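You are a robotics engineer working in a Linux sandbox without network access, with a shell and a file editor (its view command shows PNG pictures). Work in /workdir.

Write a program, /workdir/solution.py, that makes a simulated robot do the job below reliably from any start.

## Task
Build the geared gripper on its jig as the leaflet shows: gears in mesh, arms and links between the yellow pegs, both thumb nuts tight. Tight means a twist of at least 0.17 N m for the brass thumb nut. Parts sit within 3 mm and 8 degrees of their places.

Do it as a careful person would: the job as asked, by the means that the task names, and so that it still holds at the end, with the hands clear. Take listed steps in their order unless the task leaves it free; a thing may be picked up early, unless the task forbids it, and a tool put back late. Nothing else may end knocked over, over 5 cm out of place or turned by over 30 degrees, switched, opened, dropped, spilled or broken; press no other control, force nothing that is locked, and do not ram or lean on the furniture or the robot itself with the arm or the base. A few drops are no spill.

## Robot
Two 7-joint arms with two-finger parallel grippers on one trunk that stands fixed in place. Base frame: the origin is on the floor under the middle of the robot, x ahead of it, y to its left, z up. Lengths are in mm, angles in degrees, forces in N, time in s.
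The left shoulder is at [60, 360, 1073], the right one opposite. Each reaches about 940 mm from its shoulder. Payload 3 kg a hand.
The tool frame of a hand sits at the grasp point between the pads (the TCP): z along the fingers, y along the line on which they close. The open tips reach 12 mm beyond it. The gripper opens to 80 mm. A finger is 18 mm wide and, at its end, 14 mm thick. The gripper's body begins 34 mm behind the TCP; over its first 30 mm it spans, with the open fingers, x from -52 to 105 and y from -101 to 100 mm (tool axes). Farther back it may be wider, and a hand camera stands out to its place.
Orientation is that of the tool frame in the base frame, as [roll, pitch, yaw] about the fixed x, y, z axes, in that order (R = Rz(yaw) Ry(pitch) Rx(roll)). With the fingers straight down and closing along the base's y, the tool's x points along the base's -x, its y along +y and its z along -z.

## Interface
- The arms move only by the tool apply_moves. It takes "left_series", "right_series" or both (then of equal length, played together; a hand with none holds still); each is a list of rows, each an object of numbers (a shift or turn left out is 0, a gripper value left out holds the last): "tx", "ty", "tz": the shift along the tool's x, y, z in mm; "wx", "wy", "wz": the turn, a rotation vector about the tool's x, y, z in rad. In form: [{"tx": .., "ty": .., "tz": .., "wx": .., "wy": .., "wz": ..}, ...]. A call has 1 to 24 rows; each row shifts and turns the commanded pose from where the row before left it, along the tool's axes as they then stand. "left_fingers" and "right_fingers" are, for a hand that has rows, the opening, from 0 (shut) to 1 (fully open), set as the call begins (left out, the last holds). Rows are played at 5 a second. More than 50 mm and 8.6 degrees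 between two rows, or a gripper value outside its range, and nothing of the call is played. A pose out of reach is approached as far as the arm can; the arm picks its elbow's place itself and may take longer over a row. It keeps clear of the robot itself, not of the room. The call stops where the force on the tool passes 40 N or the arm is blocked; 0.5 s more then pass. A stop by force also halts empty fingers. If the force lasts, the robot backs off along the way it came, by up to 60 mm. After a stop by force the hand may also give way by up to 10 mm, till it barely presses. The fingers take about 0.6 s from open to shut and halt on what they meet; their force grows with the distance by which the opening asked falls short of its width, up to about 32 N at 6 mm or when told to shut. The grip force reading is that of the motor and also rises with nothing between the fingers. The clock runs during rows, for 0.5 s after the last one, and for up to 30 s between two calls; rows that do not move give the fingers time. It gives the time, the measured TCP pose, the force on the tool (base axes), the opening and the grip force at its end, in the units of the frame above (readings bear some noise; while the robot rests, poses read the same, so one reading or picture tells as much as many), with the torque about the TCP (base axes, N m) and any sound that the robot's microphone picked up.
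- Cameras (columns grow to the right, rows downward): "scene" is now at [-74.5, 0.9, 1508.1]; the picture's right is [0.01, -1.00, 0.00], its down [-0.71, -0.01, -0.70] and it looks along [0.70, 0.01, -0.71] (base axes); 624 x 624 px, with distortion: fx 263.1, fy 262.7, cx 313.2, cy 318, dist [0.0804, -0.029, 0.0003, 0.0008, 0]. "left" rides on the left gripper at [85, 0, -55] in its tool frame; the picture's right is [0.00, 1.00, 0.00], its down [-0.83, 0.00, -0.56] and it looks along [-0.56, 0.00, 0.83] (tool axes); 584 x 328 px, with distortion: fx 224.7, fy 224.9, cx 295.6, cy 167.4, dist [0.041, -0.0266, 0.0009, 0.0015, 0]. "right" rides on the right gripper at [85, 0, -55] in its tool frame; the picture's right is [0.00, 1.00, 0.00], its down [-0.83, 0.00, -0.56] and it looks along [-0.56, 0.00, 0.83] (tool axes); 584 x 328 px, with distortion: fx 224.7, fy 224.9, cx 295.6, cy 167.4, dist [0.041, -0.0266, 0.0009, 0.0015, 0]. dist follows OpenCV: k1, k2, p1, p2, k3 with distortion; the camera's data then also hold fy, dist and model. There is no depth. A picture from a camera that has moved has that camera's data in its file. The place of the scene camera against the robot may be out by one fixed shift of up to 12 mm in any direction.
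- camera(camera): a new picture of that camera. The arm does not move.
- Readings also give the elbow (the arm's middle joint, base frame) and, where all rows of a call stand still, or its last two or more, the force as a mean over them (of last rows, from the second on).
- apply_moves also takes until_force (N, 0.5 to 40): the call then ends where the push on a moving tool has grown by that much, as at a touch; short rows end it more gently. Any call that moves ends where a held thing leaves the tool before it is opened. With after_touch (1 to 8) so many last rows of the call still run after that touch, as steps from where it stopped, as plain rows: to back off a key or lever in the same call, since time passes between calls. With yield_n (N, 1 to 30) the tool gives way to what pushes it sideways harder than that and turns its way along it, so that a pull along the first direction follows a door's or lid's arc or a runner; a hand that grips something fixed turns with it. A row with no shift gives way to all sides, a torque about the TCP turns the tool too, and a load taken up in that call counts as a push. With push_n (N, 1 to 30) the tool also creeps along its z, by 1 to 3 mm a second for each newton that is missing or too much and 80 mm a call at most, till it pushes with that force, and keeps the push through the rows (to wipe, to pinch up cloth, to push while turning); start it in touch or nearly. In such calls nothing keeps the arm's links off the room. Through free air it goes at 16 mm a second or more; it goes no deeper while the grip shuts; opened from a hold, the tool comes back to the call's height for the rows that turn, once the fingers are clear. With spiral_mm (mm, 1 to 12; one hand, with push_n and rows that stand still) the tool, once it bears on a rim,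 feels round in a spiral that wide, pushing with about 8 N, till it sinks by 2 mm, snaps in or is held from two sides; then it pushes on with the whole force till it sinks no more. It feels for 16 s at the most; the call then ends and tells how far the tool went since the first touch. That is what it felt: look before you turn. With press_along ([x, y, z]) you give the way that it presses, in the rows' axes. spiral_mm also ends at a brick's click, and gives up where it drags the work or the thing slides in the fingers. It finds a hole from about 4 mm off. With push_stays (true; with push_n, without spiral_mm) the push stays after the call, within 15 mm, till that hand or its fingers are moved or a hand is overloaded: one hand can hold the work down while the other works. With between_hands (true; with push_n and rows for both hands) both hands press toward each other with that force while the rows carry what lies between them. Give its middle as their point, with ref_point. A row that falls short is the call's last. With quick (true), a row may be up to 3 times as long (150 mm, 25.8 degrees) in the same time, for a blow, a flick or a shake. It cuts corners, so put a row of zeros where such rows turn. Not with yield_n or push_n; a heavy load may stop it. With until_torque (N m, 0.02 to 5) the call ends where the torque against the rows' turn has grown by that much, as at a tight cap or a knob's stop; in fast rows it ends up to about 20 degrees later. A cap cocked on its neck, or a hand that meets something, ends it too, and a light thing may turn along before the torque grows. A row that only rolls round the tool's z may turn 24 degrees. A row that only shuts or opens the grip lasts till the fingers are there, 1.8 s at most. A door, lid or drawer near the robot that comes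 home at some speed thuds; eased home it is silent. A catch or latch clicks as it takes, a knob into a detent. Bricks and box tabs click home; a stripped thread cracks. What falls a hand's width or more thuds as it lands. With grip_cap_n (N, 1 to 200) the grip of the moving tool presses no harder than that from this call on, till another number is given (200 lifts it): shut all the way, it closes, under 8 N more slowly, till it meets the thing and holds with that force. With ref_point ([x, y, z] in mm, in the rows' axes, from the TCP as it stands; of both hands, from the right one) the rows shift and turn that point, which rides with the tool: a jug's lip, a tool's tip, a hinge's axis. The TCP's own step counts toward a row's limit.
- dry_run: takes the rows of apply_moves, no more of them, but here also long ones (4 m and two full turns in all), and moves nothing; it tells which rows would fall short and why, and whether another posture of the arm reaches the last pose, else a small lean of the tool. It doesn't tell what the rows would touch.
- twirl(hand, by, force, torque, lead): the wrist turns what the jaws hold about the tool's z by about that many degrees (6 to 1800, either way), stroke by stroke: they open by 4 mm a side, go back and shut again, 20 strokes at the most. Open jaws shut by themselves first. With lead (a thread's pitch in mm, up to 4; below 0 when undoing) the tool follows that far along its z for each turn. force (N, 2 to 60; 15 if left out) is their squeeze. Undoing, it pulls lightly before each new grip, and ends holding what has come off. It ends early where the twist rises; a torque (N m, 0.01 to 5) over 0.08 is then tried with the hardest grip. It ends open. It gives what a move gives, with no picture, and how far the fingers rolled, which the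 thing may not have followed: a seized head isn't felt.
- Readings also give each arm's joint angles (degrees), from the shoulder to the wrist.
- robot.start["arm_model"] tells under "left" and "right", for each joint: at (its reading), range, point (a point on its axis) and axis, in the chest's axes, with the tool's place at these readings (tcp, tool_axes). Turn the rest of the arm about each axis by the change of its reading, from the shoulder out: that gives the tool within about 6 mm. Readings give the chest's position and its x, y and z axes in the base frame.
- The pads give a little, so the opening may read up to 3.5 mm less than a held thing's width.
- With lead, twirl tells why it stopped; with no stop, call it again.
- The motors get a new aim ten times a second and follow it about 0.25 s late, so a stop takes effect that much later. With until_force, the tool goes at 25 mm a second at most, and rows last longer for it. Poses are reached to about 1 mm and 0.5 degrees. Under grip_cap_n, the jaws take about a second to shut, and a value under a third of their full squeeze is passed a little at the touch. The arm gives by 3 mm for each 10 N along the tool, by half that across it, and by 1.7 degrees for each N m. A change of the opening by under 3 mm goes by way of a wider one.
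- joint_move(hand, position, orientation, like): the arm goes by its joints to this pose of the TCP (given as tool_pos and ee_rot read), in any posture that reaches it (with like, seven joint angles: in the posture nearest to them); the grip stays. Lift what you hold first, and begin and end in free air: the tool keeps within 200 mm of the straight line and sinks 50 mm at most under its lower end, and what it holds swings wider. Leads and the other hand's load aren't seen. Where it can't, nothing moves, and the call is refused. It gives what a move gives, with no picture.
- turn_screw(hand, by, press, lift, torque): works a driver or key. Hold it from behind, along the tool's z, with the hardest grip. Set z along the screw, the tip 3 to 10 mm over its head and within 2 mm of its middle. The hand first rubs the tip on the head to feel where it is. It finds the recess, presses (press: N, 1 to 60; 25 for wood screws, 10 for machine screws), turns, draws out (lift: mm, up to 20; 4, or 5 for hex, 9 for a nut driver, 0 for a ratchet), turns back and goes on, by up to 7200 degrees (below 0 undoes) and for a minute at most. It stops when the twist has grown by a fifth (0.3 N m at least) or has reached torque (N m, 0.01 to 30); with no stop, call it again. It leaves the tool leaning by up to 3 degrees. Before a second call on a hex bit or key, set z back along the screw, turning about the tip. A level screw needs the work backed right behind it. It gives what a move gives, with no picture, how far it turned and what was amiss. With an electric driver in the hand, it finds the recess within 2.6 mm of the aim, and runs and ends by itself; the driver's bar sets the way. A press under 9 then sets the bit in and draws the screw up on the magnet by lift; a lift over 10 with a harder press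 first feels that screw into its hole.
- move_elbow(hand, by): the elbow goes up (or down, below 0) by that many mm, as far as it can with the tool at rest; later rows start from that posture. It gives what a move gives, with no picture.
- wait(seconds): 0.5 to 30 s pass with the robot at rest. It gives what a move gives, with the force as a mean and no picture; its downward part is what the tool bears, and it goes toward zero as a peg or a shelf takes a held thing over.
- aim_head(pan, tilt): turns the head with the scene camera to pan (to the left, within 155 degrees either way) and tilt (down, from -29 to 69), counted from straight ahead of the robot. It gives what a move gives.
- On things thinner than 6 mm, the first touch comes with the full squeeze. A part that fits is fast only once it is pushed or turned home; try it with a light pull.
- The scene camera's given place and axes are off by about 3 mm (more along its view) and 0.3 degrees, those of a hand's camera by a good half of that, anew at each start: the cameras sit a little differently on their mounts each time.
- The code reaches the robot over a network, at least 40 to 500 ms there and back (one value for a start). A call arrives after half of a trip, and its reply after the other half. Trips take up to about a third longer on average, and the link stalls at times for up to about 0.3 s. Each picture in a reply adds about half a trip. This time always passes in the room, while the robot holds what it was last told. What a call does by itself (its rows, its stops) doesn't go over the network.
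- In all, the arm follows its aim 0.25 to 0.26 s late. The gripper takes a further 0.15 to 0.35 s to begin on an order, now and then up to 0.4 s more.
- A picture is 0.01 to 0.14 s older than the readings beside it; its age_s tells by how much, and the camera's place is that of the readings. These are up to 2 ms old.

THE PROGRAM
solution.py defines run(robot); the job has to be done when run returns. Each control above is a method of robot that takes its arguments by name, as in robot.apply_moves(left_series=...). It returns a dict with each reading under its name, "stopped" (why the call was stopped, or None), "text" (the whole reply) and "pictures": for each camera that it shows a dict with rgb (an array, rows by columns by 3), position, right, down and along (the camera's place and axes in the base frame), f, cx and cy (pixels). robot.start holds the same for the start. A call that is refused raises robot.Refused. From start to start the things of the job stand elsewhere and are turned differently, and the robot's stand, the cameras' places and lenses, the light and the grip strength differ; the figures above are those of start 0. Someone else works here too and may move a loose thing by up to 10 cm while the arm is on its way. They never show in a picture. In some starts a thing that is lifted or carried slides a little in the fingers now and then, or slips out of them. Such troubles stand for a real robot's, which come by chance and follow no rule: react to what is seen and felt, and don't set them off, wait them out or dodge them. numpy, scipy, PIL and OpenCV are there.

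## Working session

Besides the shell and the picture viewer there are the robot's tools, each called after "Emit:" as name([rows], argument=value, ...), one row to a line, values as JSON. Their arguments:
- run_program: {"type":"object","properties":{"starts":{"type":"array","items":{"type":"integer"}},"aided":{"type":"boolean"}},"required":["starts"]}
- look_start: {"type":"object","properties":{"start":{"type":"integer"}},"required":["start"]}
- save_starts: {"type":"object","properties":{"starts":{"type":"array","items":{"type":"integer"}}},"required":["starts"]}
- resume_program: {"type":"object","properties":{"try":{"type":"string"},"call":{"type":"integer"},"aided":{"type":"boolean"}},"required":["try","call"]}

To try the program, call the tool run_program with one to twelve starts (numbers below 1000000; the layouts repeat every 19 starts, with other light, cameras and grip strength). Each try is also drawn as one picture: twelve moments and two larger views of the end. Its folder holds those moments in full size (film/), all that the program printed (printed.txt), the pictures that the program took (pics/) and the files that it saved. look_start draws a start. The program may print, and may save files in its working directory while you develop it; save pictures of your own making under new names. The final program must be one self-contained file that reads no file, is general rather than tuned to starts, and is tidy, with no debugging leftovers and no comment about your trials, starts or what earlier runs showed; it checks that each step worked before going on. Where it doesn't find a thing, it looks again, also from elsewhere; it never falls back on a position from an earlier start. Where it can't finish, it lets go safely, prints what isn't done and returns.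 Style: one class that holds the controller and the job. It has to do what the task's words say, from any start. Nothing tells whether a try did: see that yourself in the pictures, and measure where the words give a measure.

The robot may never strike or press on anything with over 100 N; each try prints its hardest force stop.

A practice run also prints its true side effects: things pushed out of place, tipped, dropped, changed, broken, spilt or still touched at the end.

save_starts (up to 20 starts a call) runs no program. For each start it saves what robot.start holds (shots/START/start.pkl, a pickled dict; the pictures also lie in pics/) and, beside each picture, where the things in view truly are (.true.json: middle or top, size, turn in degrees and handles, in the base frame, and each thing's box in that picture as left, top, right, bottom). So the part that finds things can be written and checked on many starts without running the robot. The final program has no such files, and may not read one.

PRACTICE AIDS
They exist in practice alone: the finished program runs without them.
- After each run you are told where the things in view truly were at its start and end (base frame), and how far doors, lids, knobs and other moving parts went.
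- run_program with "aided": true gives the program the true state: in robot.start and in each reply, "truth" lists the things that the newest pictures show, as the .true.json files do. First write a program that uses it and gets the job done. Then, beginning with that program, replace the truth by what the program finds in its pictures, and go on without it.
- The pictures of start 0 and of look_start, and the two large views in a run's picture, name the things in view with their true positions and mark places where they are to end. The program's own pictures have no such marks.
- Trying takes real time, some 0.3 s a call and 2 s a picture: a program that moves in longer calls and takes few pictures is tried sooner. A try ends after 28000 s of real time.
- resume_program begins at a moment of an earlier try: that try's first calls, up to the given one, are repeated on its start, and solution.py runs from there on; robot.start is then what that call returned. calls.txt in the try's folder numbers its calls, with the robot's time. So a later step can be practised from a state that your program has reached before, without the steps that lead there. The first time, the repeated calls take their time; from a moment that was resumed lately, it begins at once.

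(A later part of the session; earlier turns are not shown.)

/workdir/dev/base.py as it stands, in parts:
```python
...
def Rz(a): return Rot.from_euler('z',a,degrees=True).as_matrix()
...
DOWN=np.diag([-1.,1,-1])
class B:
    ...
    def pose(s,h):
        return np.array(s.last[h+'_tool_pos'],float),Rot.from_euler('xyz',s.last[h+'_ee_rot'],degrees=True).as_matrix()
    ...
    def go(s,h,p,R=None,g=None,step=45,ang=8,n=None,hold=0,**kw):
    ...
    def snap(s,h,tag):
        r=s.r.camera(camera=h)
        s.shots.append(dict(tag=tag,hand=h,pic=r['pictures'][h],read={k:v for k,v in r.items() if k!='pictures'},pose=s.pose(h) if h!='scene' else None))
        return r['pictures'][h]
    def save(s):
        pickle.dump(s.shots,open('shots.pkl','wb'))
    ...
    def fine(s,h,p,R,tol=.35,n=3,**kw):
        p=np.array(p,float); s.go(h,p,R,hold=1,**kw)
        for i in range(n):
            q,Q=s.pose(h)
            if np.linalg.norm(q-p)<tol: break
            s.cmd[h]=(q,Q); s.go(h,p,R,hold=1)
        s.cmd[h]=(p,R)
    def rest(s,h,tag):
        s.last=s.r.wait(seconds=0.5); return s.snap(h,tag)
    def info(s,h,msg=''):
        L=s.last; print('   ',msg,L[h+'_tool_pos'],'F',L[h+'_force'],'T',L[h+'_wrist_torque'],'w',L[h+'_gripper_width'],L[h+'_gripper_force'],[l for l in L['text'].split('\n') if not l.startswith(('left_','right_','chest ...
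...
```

View /workdir/pics/a.png

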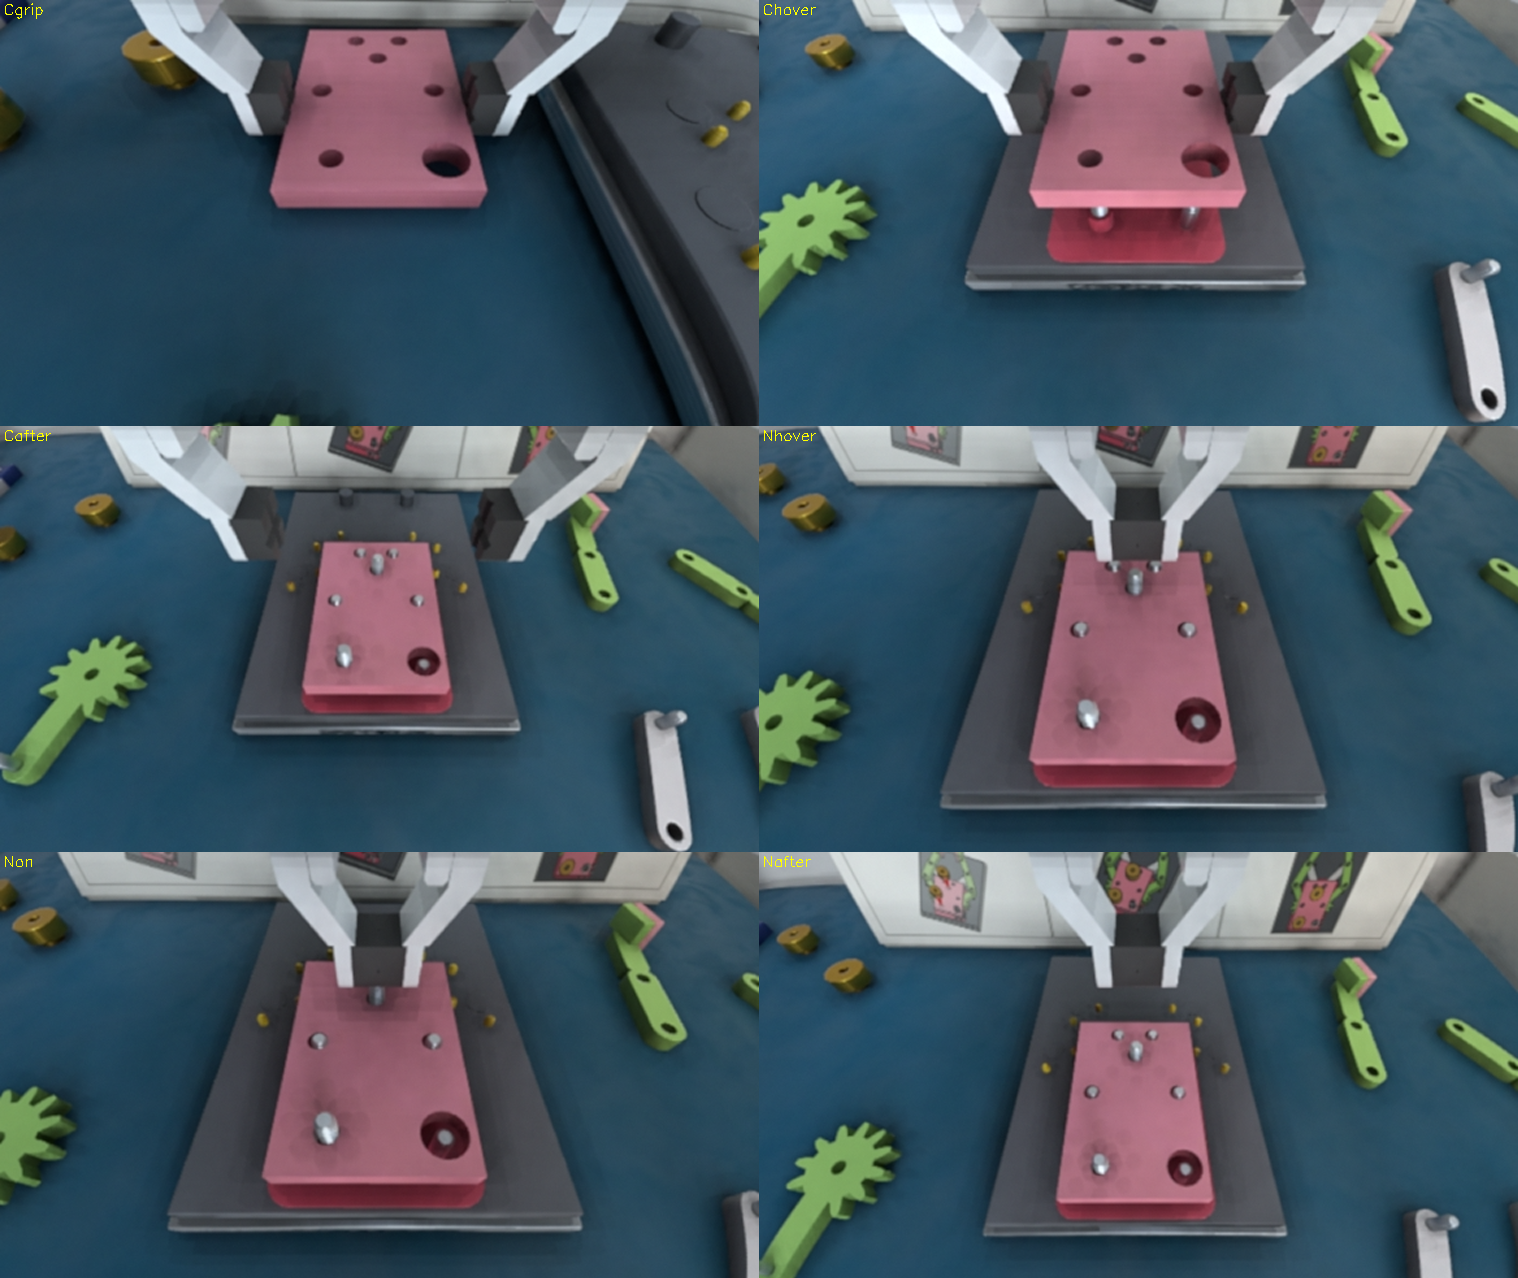

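```bash
cd /workdir; ls; ls dev runs shots shots/0 shots/0/pics; cat dev/base.py; cat dev/geo.py
```

```text
dev
lay.py
pics
runs
shots
solution.py
start0
dev:
ba1.py
ba1_11.npy
ba1_6.npy
ba2.py
ba3.py
ba4.py
ba5.py
base.py
calR.npy
crop.py
geo.py
show.py
t1.py
t2.py

runs:
002_start4
003_start0
004_start0
005_start0
006_start0

shots:
0
1
10
11
12
13
14
15
16
17
18
2
3
4
5
6
7
8
9

shots/0:
pics
start.pkl

shots/0/pics:
000_left.json
000_left.png
000_left.true.json
000_right.json
000_right.png
000_right.true.json
000_scene.json
000_scene.png
000_scene.true.json
import numpy as np, pickle, time
from scipy.spatial.transform import Rotation as Rot
def Rz(a): return Rot.from_euler('z',a,degrees=True).as_matrix()
def Ry(a): return Rot.from_euler('y',a,degrees=True).as_matrix()
def Rx(a): return Rot.from_euler('x',a,degrees=True).as_matrix()
DOWN=np.diag([-1.,1,-1])
class B:
    def __init__(s,robot):
        s.r=robot; s.last=robot.start; s.cmd={}; s.shots=[]
        for h in ('left','right'): s.cmd[h]=s.pose(h)
    def pose(s,h):
        return np.array(s.last[h+'_tool_pos'],float),Rot.from_euler('xyz',s.last[h+'_ee_rot'],degrees=True).as_matrix()
    def rows(s,h,p,R,step=45,ang=8,n=None):
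        p0,R0=s.cmd[h]; p=np.array(p,float)
        w=Rot.from_matrix(R0.T@R).as_rotvec()
        n=n or int(max(1,np.ceil(np.linalg.norm(p-p0)/step),np.ceil(np.degrees(np.linalg.norm(w))/ang)))
        out=[]
        for i in range(n):
            Ri=R0@Rot.from_rotvec(w*i/n).as_matrix()
            t=Ri.T@(p-p0)/n
            out.append(dict(zip(['tx','ty','tz','wx','wy','wz'],map(float,[*t,*(w/n)]))))
        return out
    def go(s,h,p,R=None,g=None,step=45,ang=8,n=None,hold=0,**kw):
        if R is None: R=s.cmd[h][1]
        rows=s.rows(h,p,R,step,ang,n)+[{}]*hold
        if g is not None: kw[h+'_fingers']=g
        for i in range(0,len(rows),24):
            s.last=s.r.apply_moves(**{h+'_series':rows[i:i+24]},**kw)
        s.cmd[h]=(np.array(p,float),R)
        q,Q=s.pose(h)
        print(h,'go',np.round(p,1),'->',q,'err',np.round(q-p,1),np.round(np.degrees(Rot.from_matrix(Q@R.T).as_rotvec()),2),s.last['stopped'],'F',s.last[h+'_force'],'w',s.last[h+'_gripper_width'],'t',s.last['time_s'])
        if s.last['stopped'] or np.linalg.norm(q-p)>3: s.cmd[h]=(q,Q); print('   TEXT',[l for l in s.last['text'].split('\n') if not l.startswith(('left_','right_','chest','head','time','truth'))])
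        return s.last
    def snap(s,h,tag):
        r=s.r.camera(camera=h)
        s.shots.append(dict(tag=tag,hand=h,pic=r['pictures'][h],read={k:v for k,v in r.items() if k!='pictures'},pose=s.pose(h) if h!='scene' else None))
        return r['pictures'][h]
    def save(s):
        pickle.dump(s.shots,open('shots.pkl','wb'))
    def look(s,h,target,dist,R,tag,g=None):
        al=R@np.array([-0.5622,0,0.827])
        cam=np.array(target,float)-dist*al
        s.go(h,cam-R@np.array([85,0,-55.]),R,g=g)
        return s.snap(h,tag)
    def fine(s,h,p,R,tol=.35,n=3,**kw):
        p=np.array(p,float); s.go(h,p,R,hold=1,**kw)
        for i in range(n):
            q,Q=s.pose(h)
            if np.linalg.norm(q-p)<tol: break
            s.cmd[h]=(q,Q); s.go(h,p,R,hold=1)
        s.cmd[h]=(p,R)
    def rest(s,h,tag):
        s.last=s.r.wait(seconds=0.5); return s.snap(h,tag)
    def info(s,h,msg=''):
        L=s.last; print('   ',msg,L[h+'_tool_pos'],'F',L[h+'_force'],'T',L[h+'_wrist_torque'],'w',L[h+'_gripper_width'],L[h+'_gripper_force'],[l for l in L['text'].split('\n') if not l.startswith(('left_','right_','chest','head','time','truth')) and 'allow a turn' not in l])
    def truth(s,name):
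        print('   TRUTH',[(t['centre'],t['yaw'],t['tilt'],t['foot_top_z']) for t in s.last.get('truth',[]) if t['name']==name])
import numpy as np, cv2, pickle
from scipy.spatial.transform import Rotation as Rot
from scipy import ndimage as ndi
from scipy.optimize import least_squares
def load(run): return {s['tag']:s for s in pickle.load(open(f'/workdir/runs/{run}/shots.pkl','rb'))}
class Cam:
    def __init__(s,pic,cal=None):
        s.pic=pic; s.rgb=pic['rgb']
        R=np.array([pic['right'],pic['down'],pic['along']],float).T
        U,_,V=np.linalg.svd(R); s.R0=U@V; s.p0=np.array(pic['position'],float)
        s.set(cal)
    def set(s,cal):
        cal=np.zeros(6) if cal is None else np.asarray(cal)
        s.p=s.p0+s.R0@cal[:3]; s.R=s.R0@Rot.from_rotvec(np.radians(cal[3:6])).as_matrix()
        s.f,s.fy,s.cx,s.cy=s.pic['f'],s.pic['fy'],s.pic['cx'],s.pic['cy']; s.d=np.array(s.pic['dist'],float)
        if len(cal)>6: s.f*=1+cal[6]/100; s.fy*=1+cal[6]/100; s.cx+=cal[7]; s.cy+=cal[8]
        if len(cal)>9: s.d[0]+=cal[9]/100; s.d[1]+=cal[10]/100
        return s
    def proj(s,P):
        q=(np.asarray(P,float)-s.p)@s.R; z=np.maximum(q[...,2],1e-3)
        x,y=q[...,0]/z,q[...,1]/z; r=x*x+y*y; rr=np.minimum(r,3.0)
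        k1,k2,p1,p2,k3=s.d; k=1+k1*rr+k2*rr*rr
        return np.stack([s.f*(x*k+2*p1*x*y+p2*(r+2*x*x))+s.cx,s.fy*(y*k+p1*(r+2*y*y)+2*p2*x*y)+s.cy],-1)
    def ray(s,uv):
        uv=np.asarray(uv,float); K=np.array([[s.f,0,s.cx],[0,s.fy,s.cy],[0,0,1]])
        n=cv2.undistortPointsIter(uv.reshape(-1,1,2),K,s.d,None,None,(3,30,1e-8)).reshape(uv.shape)
        return np.concatenate([n,np.ones(n.shape[:-1]+(1,))],-1)@s.R.T
    def hit(s,uv,z):
        d=s.ray(uv); return s.p+d*((z-s.p[2])/d[...,2:3])
    def ortho(s,c,z,hx,hy,res,yaw=0):
        a=np.arange(hx,-hx-1e-6,-res); b=np.arange(hy,-hy-1e-6,-res)
        A,Bq=np.meshgrid(a,b,indexing='ij'); cs,sn=np.cos(np.radians(yaw)),np.sin(np.radians(yaw))
        P=np.stack([c[0]+A*cs-Bq*sn,c[1]+A*sn+Bq*cs,np.full_like(A,z)],-1)
        uv=s.proj(P).astype(np.float32)
        return cv2.remap(s.rgb,uv[...,0],uv[...,1],cv2.INTER_CUBIC)
def grid(im,hx,hy,res,step=10):
    im=im.copy()
    for a in np.arange(-(hx//step)*step,hx+1,step):
        r=int(round((hx-a)/res)); 
        if r<im.shape[0]: im[r,::4]=(255,255,255) if a else (255,255,0)
        cv2.putText(im,str(int(a)),(0,r),0,0.35,(255,255,0),1)
    for b in np.arange(-(hy//step)*step,hy+1,step):
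        r=int(round((hy-b)/res))
        if r<im.shape[1]: im[::4,r]=(255,255,255) if b else (255,255,0)
        cv2.putText(im,str(int(b)),(r,10),0,0.35,(255,255,0),1)
    return im
def save(fn,ims,cols):
    ims=list(ims)
    while len(ims)%cols: ims.append(np.zeros_like(ims[0]))
    cv2.imwrite(fn,np.vstack([np.hstack(ims[i:i+cols]) for i in range(0,len(ims),cols)])[...,::-1])
def rrect(x0,x1,y0,y1,r,n=24,m=6):
    P=[];N=[]
    for (cx,cy,a0) in [(x1-r,y1-r,0),(x0+r,y1-r,90),(x0+r,y0+r,180),(x1-r,y0+r,270)]:
        a=np.radians(a0+(np.arange(m)+.5)*90/m); nn=np.c_[np.cos(a),np.sin(a)]
        P.append([cx,cy]+r*nn);N.append(nn)
    t=(np.arange(n)+.5)/n
    xs=x0+r+(x1-x0-2*r)*t; ys=y0+r+(y1-y0-2*r)*t; o=np.ones(n)
    P+=[np.c_[xs,y1*o],np.c_[xs,y0*o],np.c_[x1*o,ys],np.c_[x0*o,ys]]; N+=[np.c_[0*o,o],np.c_[0*o,-o],np.c_[o,0*o],np.c_[-o,0*o]]
    return np.vstack(P),np.vstack(N)
def edges(cam,F,P,N,rng,thr):
    # F: feature image, high inside.  P,N 3D. returns image point, image normal, strength
    u=cam.proj(P); T=np.cross([0,0,1.],N); t=cam.proj(P+.2*T)-u; t/=np.linalg.norm(t,axis=1)[:,None]+1e-9
    n=np.c_[t[:,1],-t[:,0]]; n*=np.sign(np.sum(n*(cam.proj(P+.2*N)-u),1))[:,None]
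    s=np.arange(-rng-2,rng+2.01,.25)
    Q=u[:,None]+s[None,:,None]*n[:,None]
    v=sum(ndi.map_coordinates(F,[(Q+k*t[:,None])[...,1],(Q+k*t[:,None])[...,0]],order=1,mode='nearest') for k in(-.8,0,.8))/3
    g=-ndi.gaussian_filter1d(v,3,axis=1,order=1)*4
    i=np.argmax(g[:,8:-8],1)+8; k=np.arange(len(P))
    a,b,c=g[k,i-1],g[k,i],g[k,i+1]
    off=s[i]+.25*.5*(a-c)/np.minimum(a-2*b+c,-1e-9)
    h,w=F.shape
    ok=(b>thr)&(i>8)&(i<len(s)-9)&(u[:,0]>4)&(u[:,0]<w-5)&(u[:,1]>4)&(u[:,1]<h-5)
    return u+off[:,None]*n,n,ok
def circ(c,r,n=16,sgn=1,a0=0,a1=360):
    a=np.radians(a0+(np.arange(n)+.5)*(a1-a0)/n); N=np.c_[np.cos(a),np.sin(a)]; return np.array(c)+r*N,sgn*N
def seg(a,b,n):
    a,b=np.array(a,float),np.array(b,float); t=(np.arange(n)+.5)/n; d=(b-a)/np.linalg.norm(b-a)
    return a+t[:,None]*(b-a),np.tile([d[1],-d[0]],(n,1))
def cat(L): return np.vstack([l[0] for l in L]),np.vstack([l[1] for l in L])
def rot2(a): a=np.radians(a); return np.array([[np.cos(a),-np.sin(a)],[np.sin(a),np.cos(a)]])
def put(PN,pose,z):
    P,N=PN; R=rot2(pose[2]); return np.c_[P@R.T+pose[:2],np.zeros(len(P))+z],np.c_[N@R.T,np.zeros(len(P))]
def overlay(cam,P,ok=None,sc=4,pad=15,e=None):
    u=cam.proj(P); x0,y0=np.maximum(u.min(0)-pad,0).astype(int); x1,y1=(u.max(0)+pad).astype(int)
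    im=cv2.resize(cam.rgb[y0:y1,x0:x1],None,fx=sc,fy=sc,interpolation=cv2.INTER_CUBIC)
    for i,p in enumerate(u):
        q=((p-[x0,y0]+.5)*sc-.5).round().astype(int); cv2.circle(im,tuple(map(int,q)),1,(255,0,0) if ok is None or ok[i] else (0,0,255),-1)
    return im
def tile(fn,ims,cols):
    h=max(i.shape[0] for i in ims); w=max(i.shape[1] for i in ims)
    save(fn,[np.pad(i,((0,h-i.shape[0]),(0,w-i.shape[1]),(0,0))) for i in ims],cols)
```

```bash
cd /workdir; cat solution.py | sed -n '90,250p'; cat dev/ba2.py; cat dev/show.py dev/crop.py; cat lay.py dev/lay.py 2>/dev/null
```

```text
            b.go(h,[*t,z+dz],R,n=3,hold=2); b.info(h,f'dz {dz}')
            if b.last[h+'_force'][2]>3: break
        b.snap(h,tag+'on')
        for k in range(8):
            b.last=robot.twirl(hand=h,by=720,lead=1.0,torque=0.25); b.info(h,f'twirl t={b.last["time_s"]} {b.last[h+"_ee_rot"]}'); b.snap(h,tag+f'tw{k}')
            print('TRUTH',[t for t in robot.camera(camera=h)['truth'] if 'nut' in t['name']])
            if 'twist' in b.last['text']: break
        b.cmd[h]=b.pose(h); b.go(h,b.cmd[h][0]+[0,0,40]); b.rest(h,tag+'after')
    b.save()
from geo import *
S=load('004_start0'); cal=np.load('ba1_6.npy')[:6]
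def fit(shape,p0,z0,inst,feat,thr=3,cal=cal):
    n=len(p0); x=np.r_[p0,z0,np.ravel([i[0] for i in inst])]
    cams=[[Cam(S[t]['pic'],cal) for t in i[1]] for i in inst]
    for rng in (4,3,2,1.5):
        obs=[]
        for k,cs in enumerate(cams):
            P,N=put(shape(x[:n]),x[n+1+3*k:n+4+3*k],x[n])
            for c in cs: obs.append((k,c,*edges(c,feat(c.rgb.astype(np.float32)),P,N,rng,thr)))
        def res(x):
            sh=shape(x[:n]); PP=[put(sh,x[n+1+3*k:n+4+3*k],x[n])[0] for k in range(len(cams))]
            return np.concatenate([np.sum((c.proj(PP[k])-e)*nn,1)[ok] for k,c,e,nn,ok in obs]+[(x[:n]-p0)*.02])
        o=least_squares(res,x,loss='cauchy',f_scale=.25); x=o.x
    print('par',x[:n].round(2),'z',x[n].round(2),'poses',x[n+1:].round(2),'res',np.median(np.abs(o.fun)).round(2))
    return [overlay(c,put(shape(x[:n]),x[n+1+3*k:n+4+3*k],x[n])[0],ok,3) for k,c,e,nn,ok in obs]
def cover(p):
    x0,x1,hw,g,lx,ly,ax,bx,by,px,py,r,R=p
    return cat([seg((x0,-hw),(x1,-hw),20),seg((x1,-hw),(x1,hw),20),seg((x1,hw),(x0,hw),20),seg((x0,hw),(x0,-hw),20)]+[circ(c,r,16,-1) for c in[(0,g),(0,-g),(lx,ly),(lx,-ly),(ax,0),(bx,by)]]+[circ((px,py),R,24,-1)])
def gear(p):
    L,hw,rh,rt,wt,rp,wp,rr,wr,ph=p; rp=19.5
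    out=[circ((0,0),rh,16,-1),seg((17,-hw),(L,-hw),12),seg((L,hw),(17,hw),12),circ((L,0),hw,10,1,-90,90)]
    for k in range(1,11):
        R=rot2(ph+30*k); t=cat([seg((rr+.7,-wr),(rp,-wp),2),seg((rp,-wp),(rt-.5,-wt),2),seg((rt,-.3),(rt,.3),1),seg((rt-.5,wt),(rp,wp),2),seg((rp,wp),(rr+.7,wr),2),circ((0,0),rr,1,1,14,16)])
        out.append((t[0]@R.T,t[1]@R.T))
    return cat(out)
def nut(p): return cat([circ((0,0),p[0],36),circ((0,0),p[1],12,-1)])
if __name__=='__main__':
    ims=fit(cover,[-45.5,43,29.4,19.75,33.4,8.9,20.5,-32.5,14.2,-33,-19.4,3.3,6.8],748.5,[((771.5,66.3,2),['cov00','cov01','cov02'])],lambda a:a[...,0])
    ims+=fit(gear,[45,6.5,3,22.75,1.1,19.5,2.1,15.4,2.5,7.5],748.5,[((641+13.9*.97,86-13.9*.24,166),['gea00','gea01','gea02']),((631-14.5*.96,201+14.5*.275,-16),['gea10','gea11','gea12'])],lambda a:a[...,1])
    ims+=fit(nut,[12.3,3],755,[((752,198,0),['bra00','bra01','bra02']),((789,147,0),['bra10','bra11','bra12'])],lambda a:a[...,0])
    tile('/workdir/pics/a.png',ims[:6],3)
import sys,pickle,cv2,numpy as np
# usage: show.py run out scale cols tags...
run,out,sc,cols=sys.argv[1],sys.argv[2],float(sys.argv[3]),int(sys.argv[4])
S=pickle.load(open(f'/workdir/runs/{run}/shots.pkl','rb'))
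tags=sys.argv[5:]
if not tags: print([s['tag'] for s in S]); sel=S
else: sel=[s for t in tags for s in S if s['tag']==t]
ims=[]
for s in sel:
    im=cv2.resize(s['pic']['rgb'][::-1,::-1,::-1],None,fx=sc,fy=sc,interpolation=cv2.INTER_CUBIC)
    cv2.putText(im,s['tag'],(3,14),0,0.5,(0,255,255),1); ims.append(im)
while len(ims)%cols: ims.append(np.zeros_like(ims[0]))
cv2.imwrite(out,np.vstack([np.hstack(ims[i:i+cols]) for i in range(0,len(ims),cols)]))
import sys,pickle,cv2,numpy as np
# usage: crop.py run out scale cols w h tags...
run,out,sc,cols,w,h=sys.argv[1],sys.argv[2],float(sys.argv[3]),int(sys.argv[4]),int(sys.argv[5]),int(sys.argv[6])
S=pickle.load(open(f'/workdir/runs/{run}/shots.pkl','rb'))
sel=[s for t in sys.argv[7:] for s in S if s['tag']==t]
ims=[]
for s in sel:
    a=s['pic']['rgb'][167-h//2:167+h//2,295-w//2:295+w//2]
    im=cv2.resize(a[::-1,::-1,::-1],None,fx=sc,fy=sc,interpolation=cv2.INTER_CUBIC)
    cv2.putText(im,s['tag'],(3,14),0,0.5,(0,255,255),1); ims.append(im)
while len(ims)%cols: ims.append(np.zeros_like(ims[0]))
cv2.imwrite(out,np.vstack([np.hstack(ims[i:i+cols]) for i in range(0,len(ims),cols)]))
import pickle,json
for i in range(19):
    th={}
    for c in ['scene','left','right']:
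        for t in json.load(open(f'shots/{i}/pics/000_{c}.true.json'))['things']:
            th[(t['name'],tuple(t['centre']))]=t
    lf=[t for t in th.values() if t['name']=='ink pad']
    jg=[t for t in th.values() if t['name']=='gripper jig']
    j=jg[0]['centre'] if jg else ([lf[0]['centre'][0]+67,lf[0]['centre'][1]+440] if lf else [0,0])
    print(i,j,jg[0]['yaw'] if jg else None,end=' | ')
    for k,t in sorted(th.items()):
        if t['name'] in ('gear arm','straight link','left jaw','right jaw','drive pinion','cover plate','brass thumb nut'):
            print(t['name'].replace('brass thumb ','').replace('straight ','').replace('drive ','').replace(' plate','').replace('gear ','').replace('left ','L').replace('right ','R'),int(t['centre'][0]-j[0]),int(t['centre'][1]-j[1]),int(t['yaw']),end='; ')
    print()
```

View /workdir/start0/pics/000_scene.png

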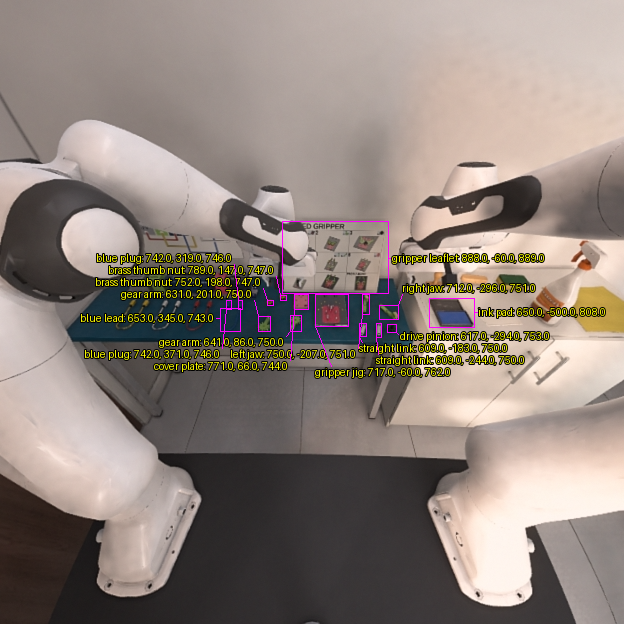

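```bash
cd /workdir; sed -n '52,100p' solution.py; python3 lay.py; cat runs/006_start0/calls.txt | tail -30; ls runs/006_start0 runs/006_start0/film
```

```text
    def rest(s,h,tag):
        s.last=s.r.wait(seconds=0.5); return s.snap(h,tag)
    def info(s,h,msg=''):
        L=s.last; print('   ',msg,L[h+'_tool_pos'],'F',L[h+'_force'],'T',L[h+'_wrist_torque'],'w',L[h+'_gripper_width'],L[h+'_gripper_force'],[l for l in L['text'].split('\n') if not l.startswith(('left_','right_','chest','head','time','truth')) and 'allow a turn' not in l])
    def truth(s,name):
        print('   TRUTH',[(t['centre'],t['yaw'],t['tilt'],t['foot_top_z']) for t in s.last.get('truth',[]) if t['name']==name])
def d2(a): return np.array([np.cos(np.radians(a)),np.sin(np.radians(a))])
def run(robot):
    b=B(robot)
    O=np.array([682,-60.]); Z=757.8
    b.go('right',[500,-450,1000])
    h='left'; rng=np.random.default_rng(0)
    def err():
        q,Q=b.pose(h); return np.round(q-b.cmd[h][0],1),np.round(np.degrees(Rot.from_matrix(Q@b.cmd[h][1].T).as_rotvec()),1)
    for i in range(5):
        b.go(h,[620+rng.uniform(-40,40),200+rng.uniform(-40,40),860],Rz(rng.uniform(-120,60))@Ry(rng.uniform(-10,10))@DOWN)
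        b.go(h,[690,-40,840],Rz(20)@DOWN); o=[err()]
        for k in range(2): b.last=robot.wait(seconds=.5); o.append(err())
        print('SETTLE',*[f'{a}{c}' for a,c in o])
        for z in (830,822,818,816): b.go(h,[690,-40,z],n=3); print('DESC',*err())
    # cover
    c=np.array([772.7,65.6]); R=Rz(1.7)@DOWN; g=c-10*d2(1.7)
    b.go(h,[*g,830],R,g=68/80); b.fine(h,[*g,780],R); b.rest(h,'Cpre'); b.go(h,[*g,754],R,n=8,hold=1); b.info(h)
    b.go(h,b.cmd[h][0],R,g=0,hold=5); b.info(h,'grip'); b.snap(h,'Cgrip')
    b.go(h,[*g,815],R); R=DOWN; t=O+[-10,0]
    b.go(h,[*t,815],R); z=Z+14
    b.fine(h,[*t,z+29],R); b.rest(h,'Chover')
    for dz in (26,24,20,16,12,10,9,8,7):
        b.go(h,[*t,z+dz],R,n=4); b.info(h,f'dz {dz}')
        if b.last[h+'_force'][2]>4: break
    b.go(h,b.cmd[h][0],R,g=68/80,hold=4); b.go(h,[*t,825],R); b.rest(h,'Cafter')
    for tag,g,t in (('N',(752.5,197.4),O+[20.8,0]),):
        R=DOWN
        b.go(h,[*g,830],R,g=38/80); b.fine(h,[*g,785],R); b.rest(h,tag+'pre'); b.go(h,[*g,759],R,n=8,hold=1); b.info(h)
        b.go(h,b.cmd[h][0],R,g=0,hold=5); b.info(h,'grip'); b.snap(h,tag+'grip')
        b.go(h,[*g,815],R); b.go(h,[*t,815],R); z=Z+19
        b.fine(h,[*t,z+29],R); b.rest(h,tag+'hover')
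        for dz in (27,26,25,24,23,22,21,20):
            b.go(h,[*t,z+dz],R,n=3,hold=2); b.info(h,f'dz {dz}')
            if b.last[h+'_force'][2]>3: break
        b.snap(h,tag+'on')
        for k in range(8):
            b.last=robot.twirl(hand=h,by=720,lead=1.0,torque=0.25); b.info(h,f'twirl t={b.last["time_s"]} {b.last[h+"_ee_rot"]}'); b.snap(h,tag+f'tw{k}')
            print('TRUTH',[t for t in robot.camera(camera=h)['truth'] if 'nut' in t['name']])
            if 'twist' in b.last['text']: break
        b.cmd[h]=b.pose(h); b.go(h,b.cmd[h][0]+[0,0,40]); b.rest(h,tag+'after')
    b.save()
0 [717.0, -60.0, 762.0] -90.0 | nut 35 258 -175; nut 72 207 169; cover 54 126 -88; pinion -100 -234 19; arm -86 261 -16; arm -76 146 166; Ljaw 33 -147 -81; Rjaw -5 -236 105; link -108 -184 -12; link -108 -123 -20; 
1 [667.0, 40.0, 762.0] -90.0 | nut 19 243 177; nut 79 228 -153; cover 55 129 -85; pinion -45 -116 180; arm -82 148 -170; arm -70 255 12; Ljaw 45 -144 -69; Rjaw 26 -253 -86; link -106 -102 4; link -68 -182 83; 
2 [667.0, 40.0] None | nut 40 200 179; nut 85 235 177; cover 34 131 -89; pinion 74 -225 110; arm -92 258 -37; arm -78 135 64; Ljaw 57 -105 -91; Rjaw -28 -234 -73; link -83 -124 1; link 4 -166 -179; 
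3 [717.0, -60.0, 762.0] -90.0 | nut 10 132 159; nut 19 188 140; cover -87 311 162; pinion -4 -286 84; arm -84 198 -162; arm -73 125 -1; Ljaw 36 -117 -83; Rjaw 10 -221 -107; link -98 -204 -16; link -62 -107 22; 
4 [767.0, 90.0, 762.0] -90.0 | nut 38 194 -137; nut 120 264 -162; cover 34 114 -88; pinion -64 -242 -170; arm -80 142 151; arm -37 264 27; Ljaw 37 -147 79; Rjaw 42 -248 52; link -84 -159 5; link -46 -90 4; 
5 [667.0, -10.0] None | nut -38 280 95; nut 172 253 -106; cover 61 154 -97; pinion -30 -254 57; arm -79 133 8; arm 41 251 -27; Ljaw 55 -171 -87; Rjaw 55 -277 -98; link -91 -168 6; link -68 -97 -16; 
6 [667.0, -10.0, 762.0] -90.0 | nut 28 244 90; nut 98 255 152; cover 46 151 -78; pinion -114 -189 29; arm -107 239 83; arm -94 129 -12; Ljaw 48 -119 -96; Rjaw 52 -225 57; link -68 -127 0; link -48 -222 14; 
7 [717.0, -10.0, 762.0] -90.0 | nut 40 236 169; nut 116 244 175; cover 50 131 -76; pinion -134 -25 118; arm -101 147 10; arm -69 280 23; Ljaw -73 -263 113; Rjaw 52 -149 53; link -86 -180 -162; link -55 -124 5; 
8 [667.0, -10.0, 762.0] -90.0 | nut 37 225 16; nut 97 265 -179; cover 48 132 -73; pinion -126 -92 100; arm -80 106 -2; arm -59 225 15; Ljaw 49 -169 75; Rjaw -5 -253 -72; link -102 -194 -27; link -48 -112 12; 
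9 [667.0, 40.0, 762.0] -90.0 | nut 40 232 100; nut 82 282 -158; cover 43 117 -84; pinion 133 -261 -157; arm -102 144 -4; arm -66 254 -25; Ljaw 39 -197 160; Rjaw -110 -236 -39; link -31 -110 -17; link 54 -89 3; 
10 [717.0, -60.0, 762.0] -90.0 | nut -3 290 147; nut 35 219 -178; cover 51 123 -81; pinion -72 -248 -59; arm -79 254 -10; arm -73 141 -27; Ljaw -133 -37 -170; Rjaw 20 -223 -130; link -91 -170 174; link -21 -120 0; 
11 [717.0, -10.0] None | nut 21 295 167; nut 57 193 -174; cover 45 115 -92; pinion -135 -40 52; arm -69 235 21; arm -68 144 4; Ljaw 33 -141 -61; Rjaw 30 -247 -16; link -73 -112 -49; link -68 -219 170; 
12 [667.0, -10.0, 762.0] -90.0 | nut -47 280 -145; nut 27 215 147; cover 39 140 -95; pinion 144 -256 59; arm -78 140 -9; arm -77 211 1; Ljaw -4 -146 174; Rjaw 60 -240 -179; link -107 -191 6; link -78 -115 127; 
13 [717.0, -60.0, 762.0] -90.0 | nut 10 222 -168; nut 95 251 149; cover 33 138 10; pinion 50 -256 -173; arm -81 263 65; arm -64 122 11; Ljaw 34 -159 -89; Rjaw -16 -258 -6; link -96 -177 174; link -91 -98 -7; 
14 [667.0, -60.0, 762.0] -90.0 | nut 56 268 148; nut 85 113 -169; cover -33 308 72; pinion -110 -234 13; arm -72 217 -5; arm 1 127 38; Ljaw 53 -165 -93; Rjaw 43 -254 -150; link -76 -165 -4; link -44 -131 -1; 
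15 [667.0, -10.0, 762.0] -90.0 | nut -5 306 -17; nut 2 237 170; cover 45 136 -96; pinion -134 -67 109; arm -94 274 -105; arm -89 127 -127; Ljaw 25 -129 -88; Rjaw 29 -233 48; link -77 -180 -1; link -71 -124 1; 
16 [667.0, -60.0, 762.0] -90.0 | nut 11 203 179; nut 83 216 135; cover 43 118 -93; pinion -118 -259 166; arm -101 240 -11; arm -77 143 0; Ljaw 59 -111 -86; Rjaw 49 -222 -90; link -64 -204 -30; link -58 -104 -35; 
17 [667.0, -60.0, 762.0] -90.0 | nut 21 231 -170; nut 72 254 -38; cover 44 134 -87; pinion 9 -238 100; arm -78 207 -43; arm -77 116 -9; Ljaw 33 -160 50; Rjaw -94 -252 144; link -103 -169 -5; link -97 -125 -18; 
18 [667.0, -10.0] None | nut 17 226 148; nut 106 243 -106; cover 59 136 -90; pinion -138 -7 33; arm -109 121 94; arm -84 233 -5; Ljaw 53 -193 53; Rjaw -64 -259 41; link -107 -173 38; link -107 -105 -21; 
94 149.7 s apply_moves
95 151.5 s apply_moves
96 151.8 s camera
97 154.4 s twirl
98 154.7 s camera
99 155.3 s camera
100 157.8 s twirl
101 158.1 s camera
102 158.7 s camera
103 161.2 s twirl
104 161.5 s camera
105 162.0 s camera
106 164.5 s twirl
107 164.9 s camera
108 165.5 s camera
109 168.1 s twirl
110 168.5 s camera
111 169.0 s camera
112 171.6 s twirl
113 172.0 s camera
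114 172.5 s camera
115 175.0 s twirl
116 175.4 s camera
117 176.0 s camera
118 178.5 s twirl
119 178.9 s camera
120 179.3 s camera
121 180.8 s apply_moves
122 182.2 s wait
123 182.5 s camera
runs/006_start0:
calls.txt
film
film.png
pics
printed.txt
shots.pkl
solution.py

runs/006_start0/film:
00_0s.png
01_17s.png
02_28s.png
03_46s.png
04_60s.png
05_77s.png
06_89s.png
07_107s.png
08_121s.png
09_142s.png
10_161s.png
11_183s.png
```

```bash
cd /workdir; cat dev/base.py > solution.py; cat >> solution.py <<'EOF'
def d2(a): return np.array([np.cos(np.radians(a)),np.sin(np.radians(a))])
def run(robot):
    b=B(robot)
    O=np.array([682,-60.]); Z=757.8
    b.go('right',[500,-450,1000])
    h='left'
    def tr(name): return [t for t in robot.camera(camera=h)['truth'] if t['name']==name]
    c=np.array([772.7,65.6]); R=Rz(1.7)@DOWN; g=c-10*d2(1.7)
    b.go(h,[*g,830],R,g=68/80); b.fine(h,[*g,780],R); print('TRUTH',tr('cover plate')); b.go(h,[*g,754],R,n=8,hold=1); b.info(h)
    b.go(h,b.cmd[h][0],R,g=0,hold=5); b.info(h,'grip')
    b.go(h,[*g,815],R); R=DOWN; t=O+[-10,0]
    b.go(h,[*t,815],R); z=Z+14
    b.fine(h,[*t,z+29],R)
    for dz in (26,24,20,16,12,10,9,8,7):
        b.go(h,[*t,z+dz],R,n=4); b.info(h,f'dz {dz}')
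        if b.last[h+'_force'][2]>4: break
    b.go(h,b.cmd[h][0],R,g=68/80,hold=4); b.go(h,[*t,825],R); b.rest(h,'Cafter')
    for tag,t in (('N',O+[20.8,0]),('M',O+[-32.8,14])):
        R=DOWN
        b.go(h,[760,170,850],R,g=38/80)
        for k in range(2):
            N=[n for n in tr('brass thumb nut') if n['centre'][2]<755]; print('TRUTH',N); g=np.array(N[0]['centre'][:2])
            b.fine(h,[*g,785],R)
        b.rest(h,tag+'pre'); b.go(h,[*g,759],R,n=8,hold=1); b.info(h)
        b.go(h,b.cmd[h][0],R,g=0,hold=5); b.info(h,'grip'); b.snap(h,tag+'grip')
        b.go(h,[*g,815],R); b.go(h,[*t,815],R); z=Z+19
        b.fine(h,[*t,z+29],R); b.rest(h,tag+'hover')
        for dz in (27,26,25,24,23,22,21,20):
            b.go(h,[*t,z+dz],R,n=3,hold=2); b.info(h,f'dz {dz}')
            if b.last[h+'_force'][2]>3: break
        b.snap(h,tag+'on'); print('TRUTH',tr('brass thumb nut'))
        for k in range(12):
            b.last=robot.twirl(hand=h,by=720,lead=1.0,torque=0.25); b.info(h,f'twirl t={b.last["time_s"]} {b.last[h+"_ee_rot"]} {b.last[h+"_joint angles"]}'); b.snap(h,tag+f'tw{k}')
            print('TRUTH',[t for t in robot.camera(camera=h)['truth'] if 'nut' in t['name']])
            if 'twist' in b.last['text'] or 'nothing' in b.last['text']: break
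        b.cmd[h]=b.pose(h); b.go(h,b.cmd[h][0]+[0,0,40]); b.rest(h,tag+'after')
    b.save()
EOF
```

```text
(no output)
```

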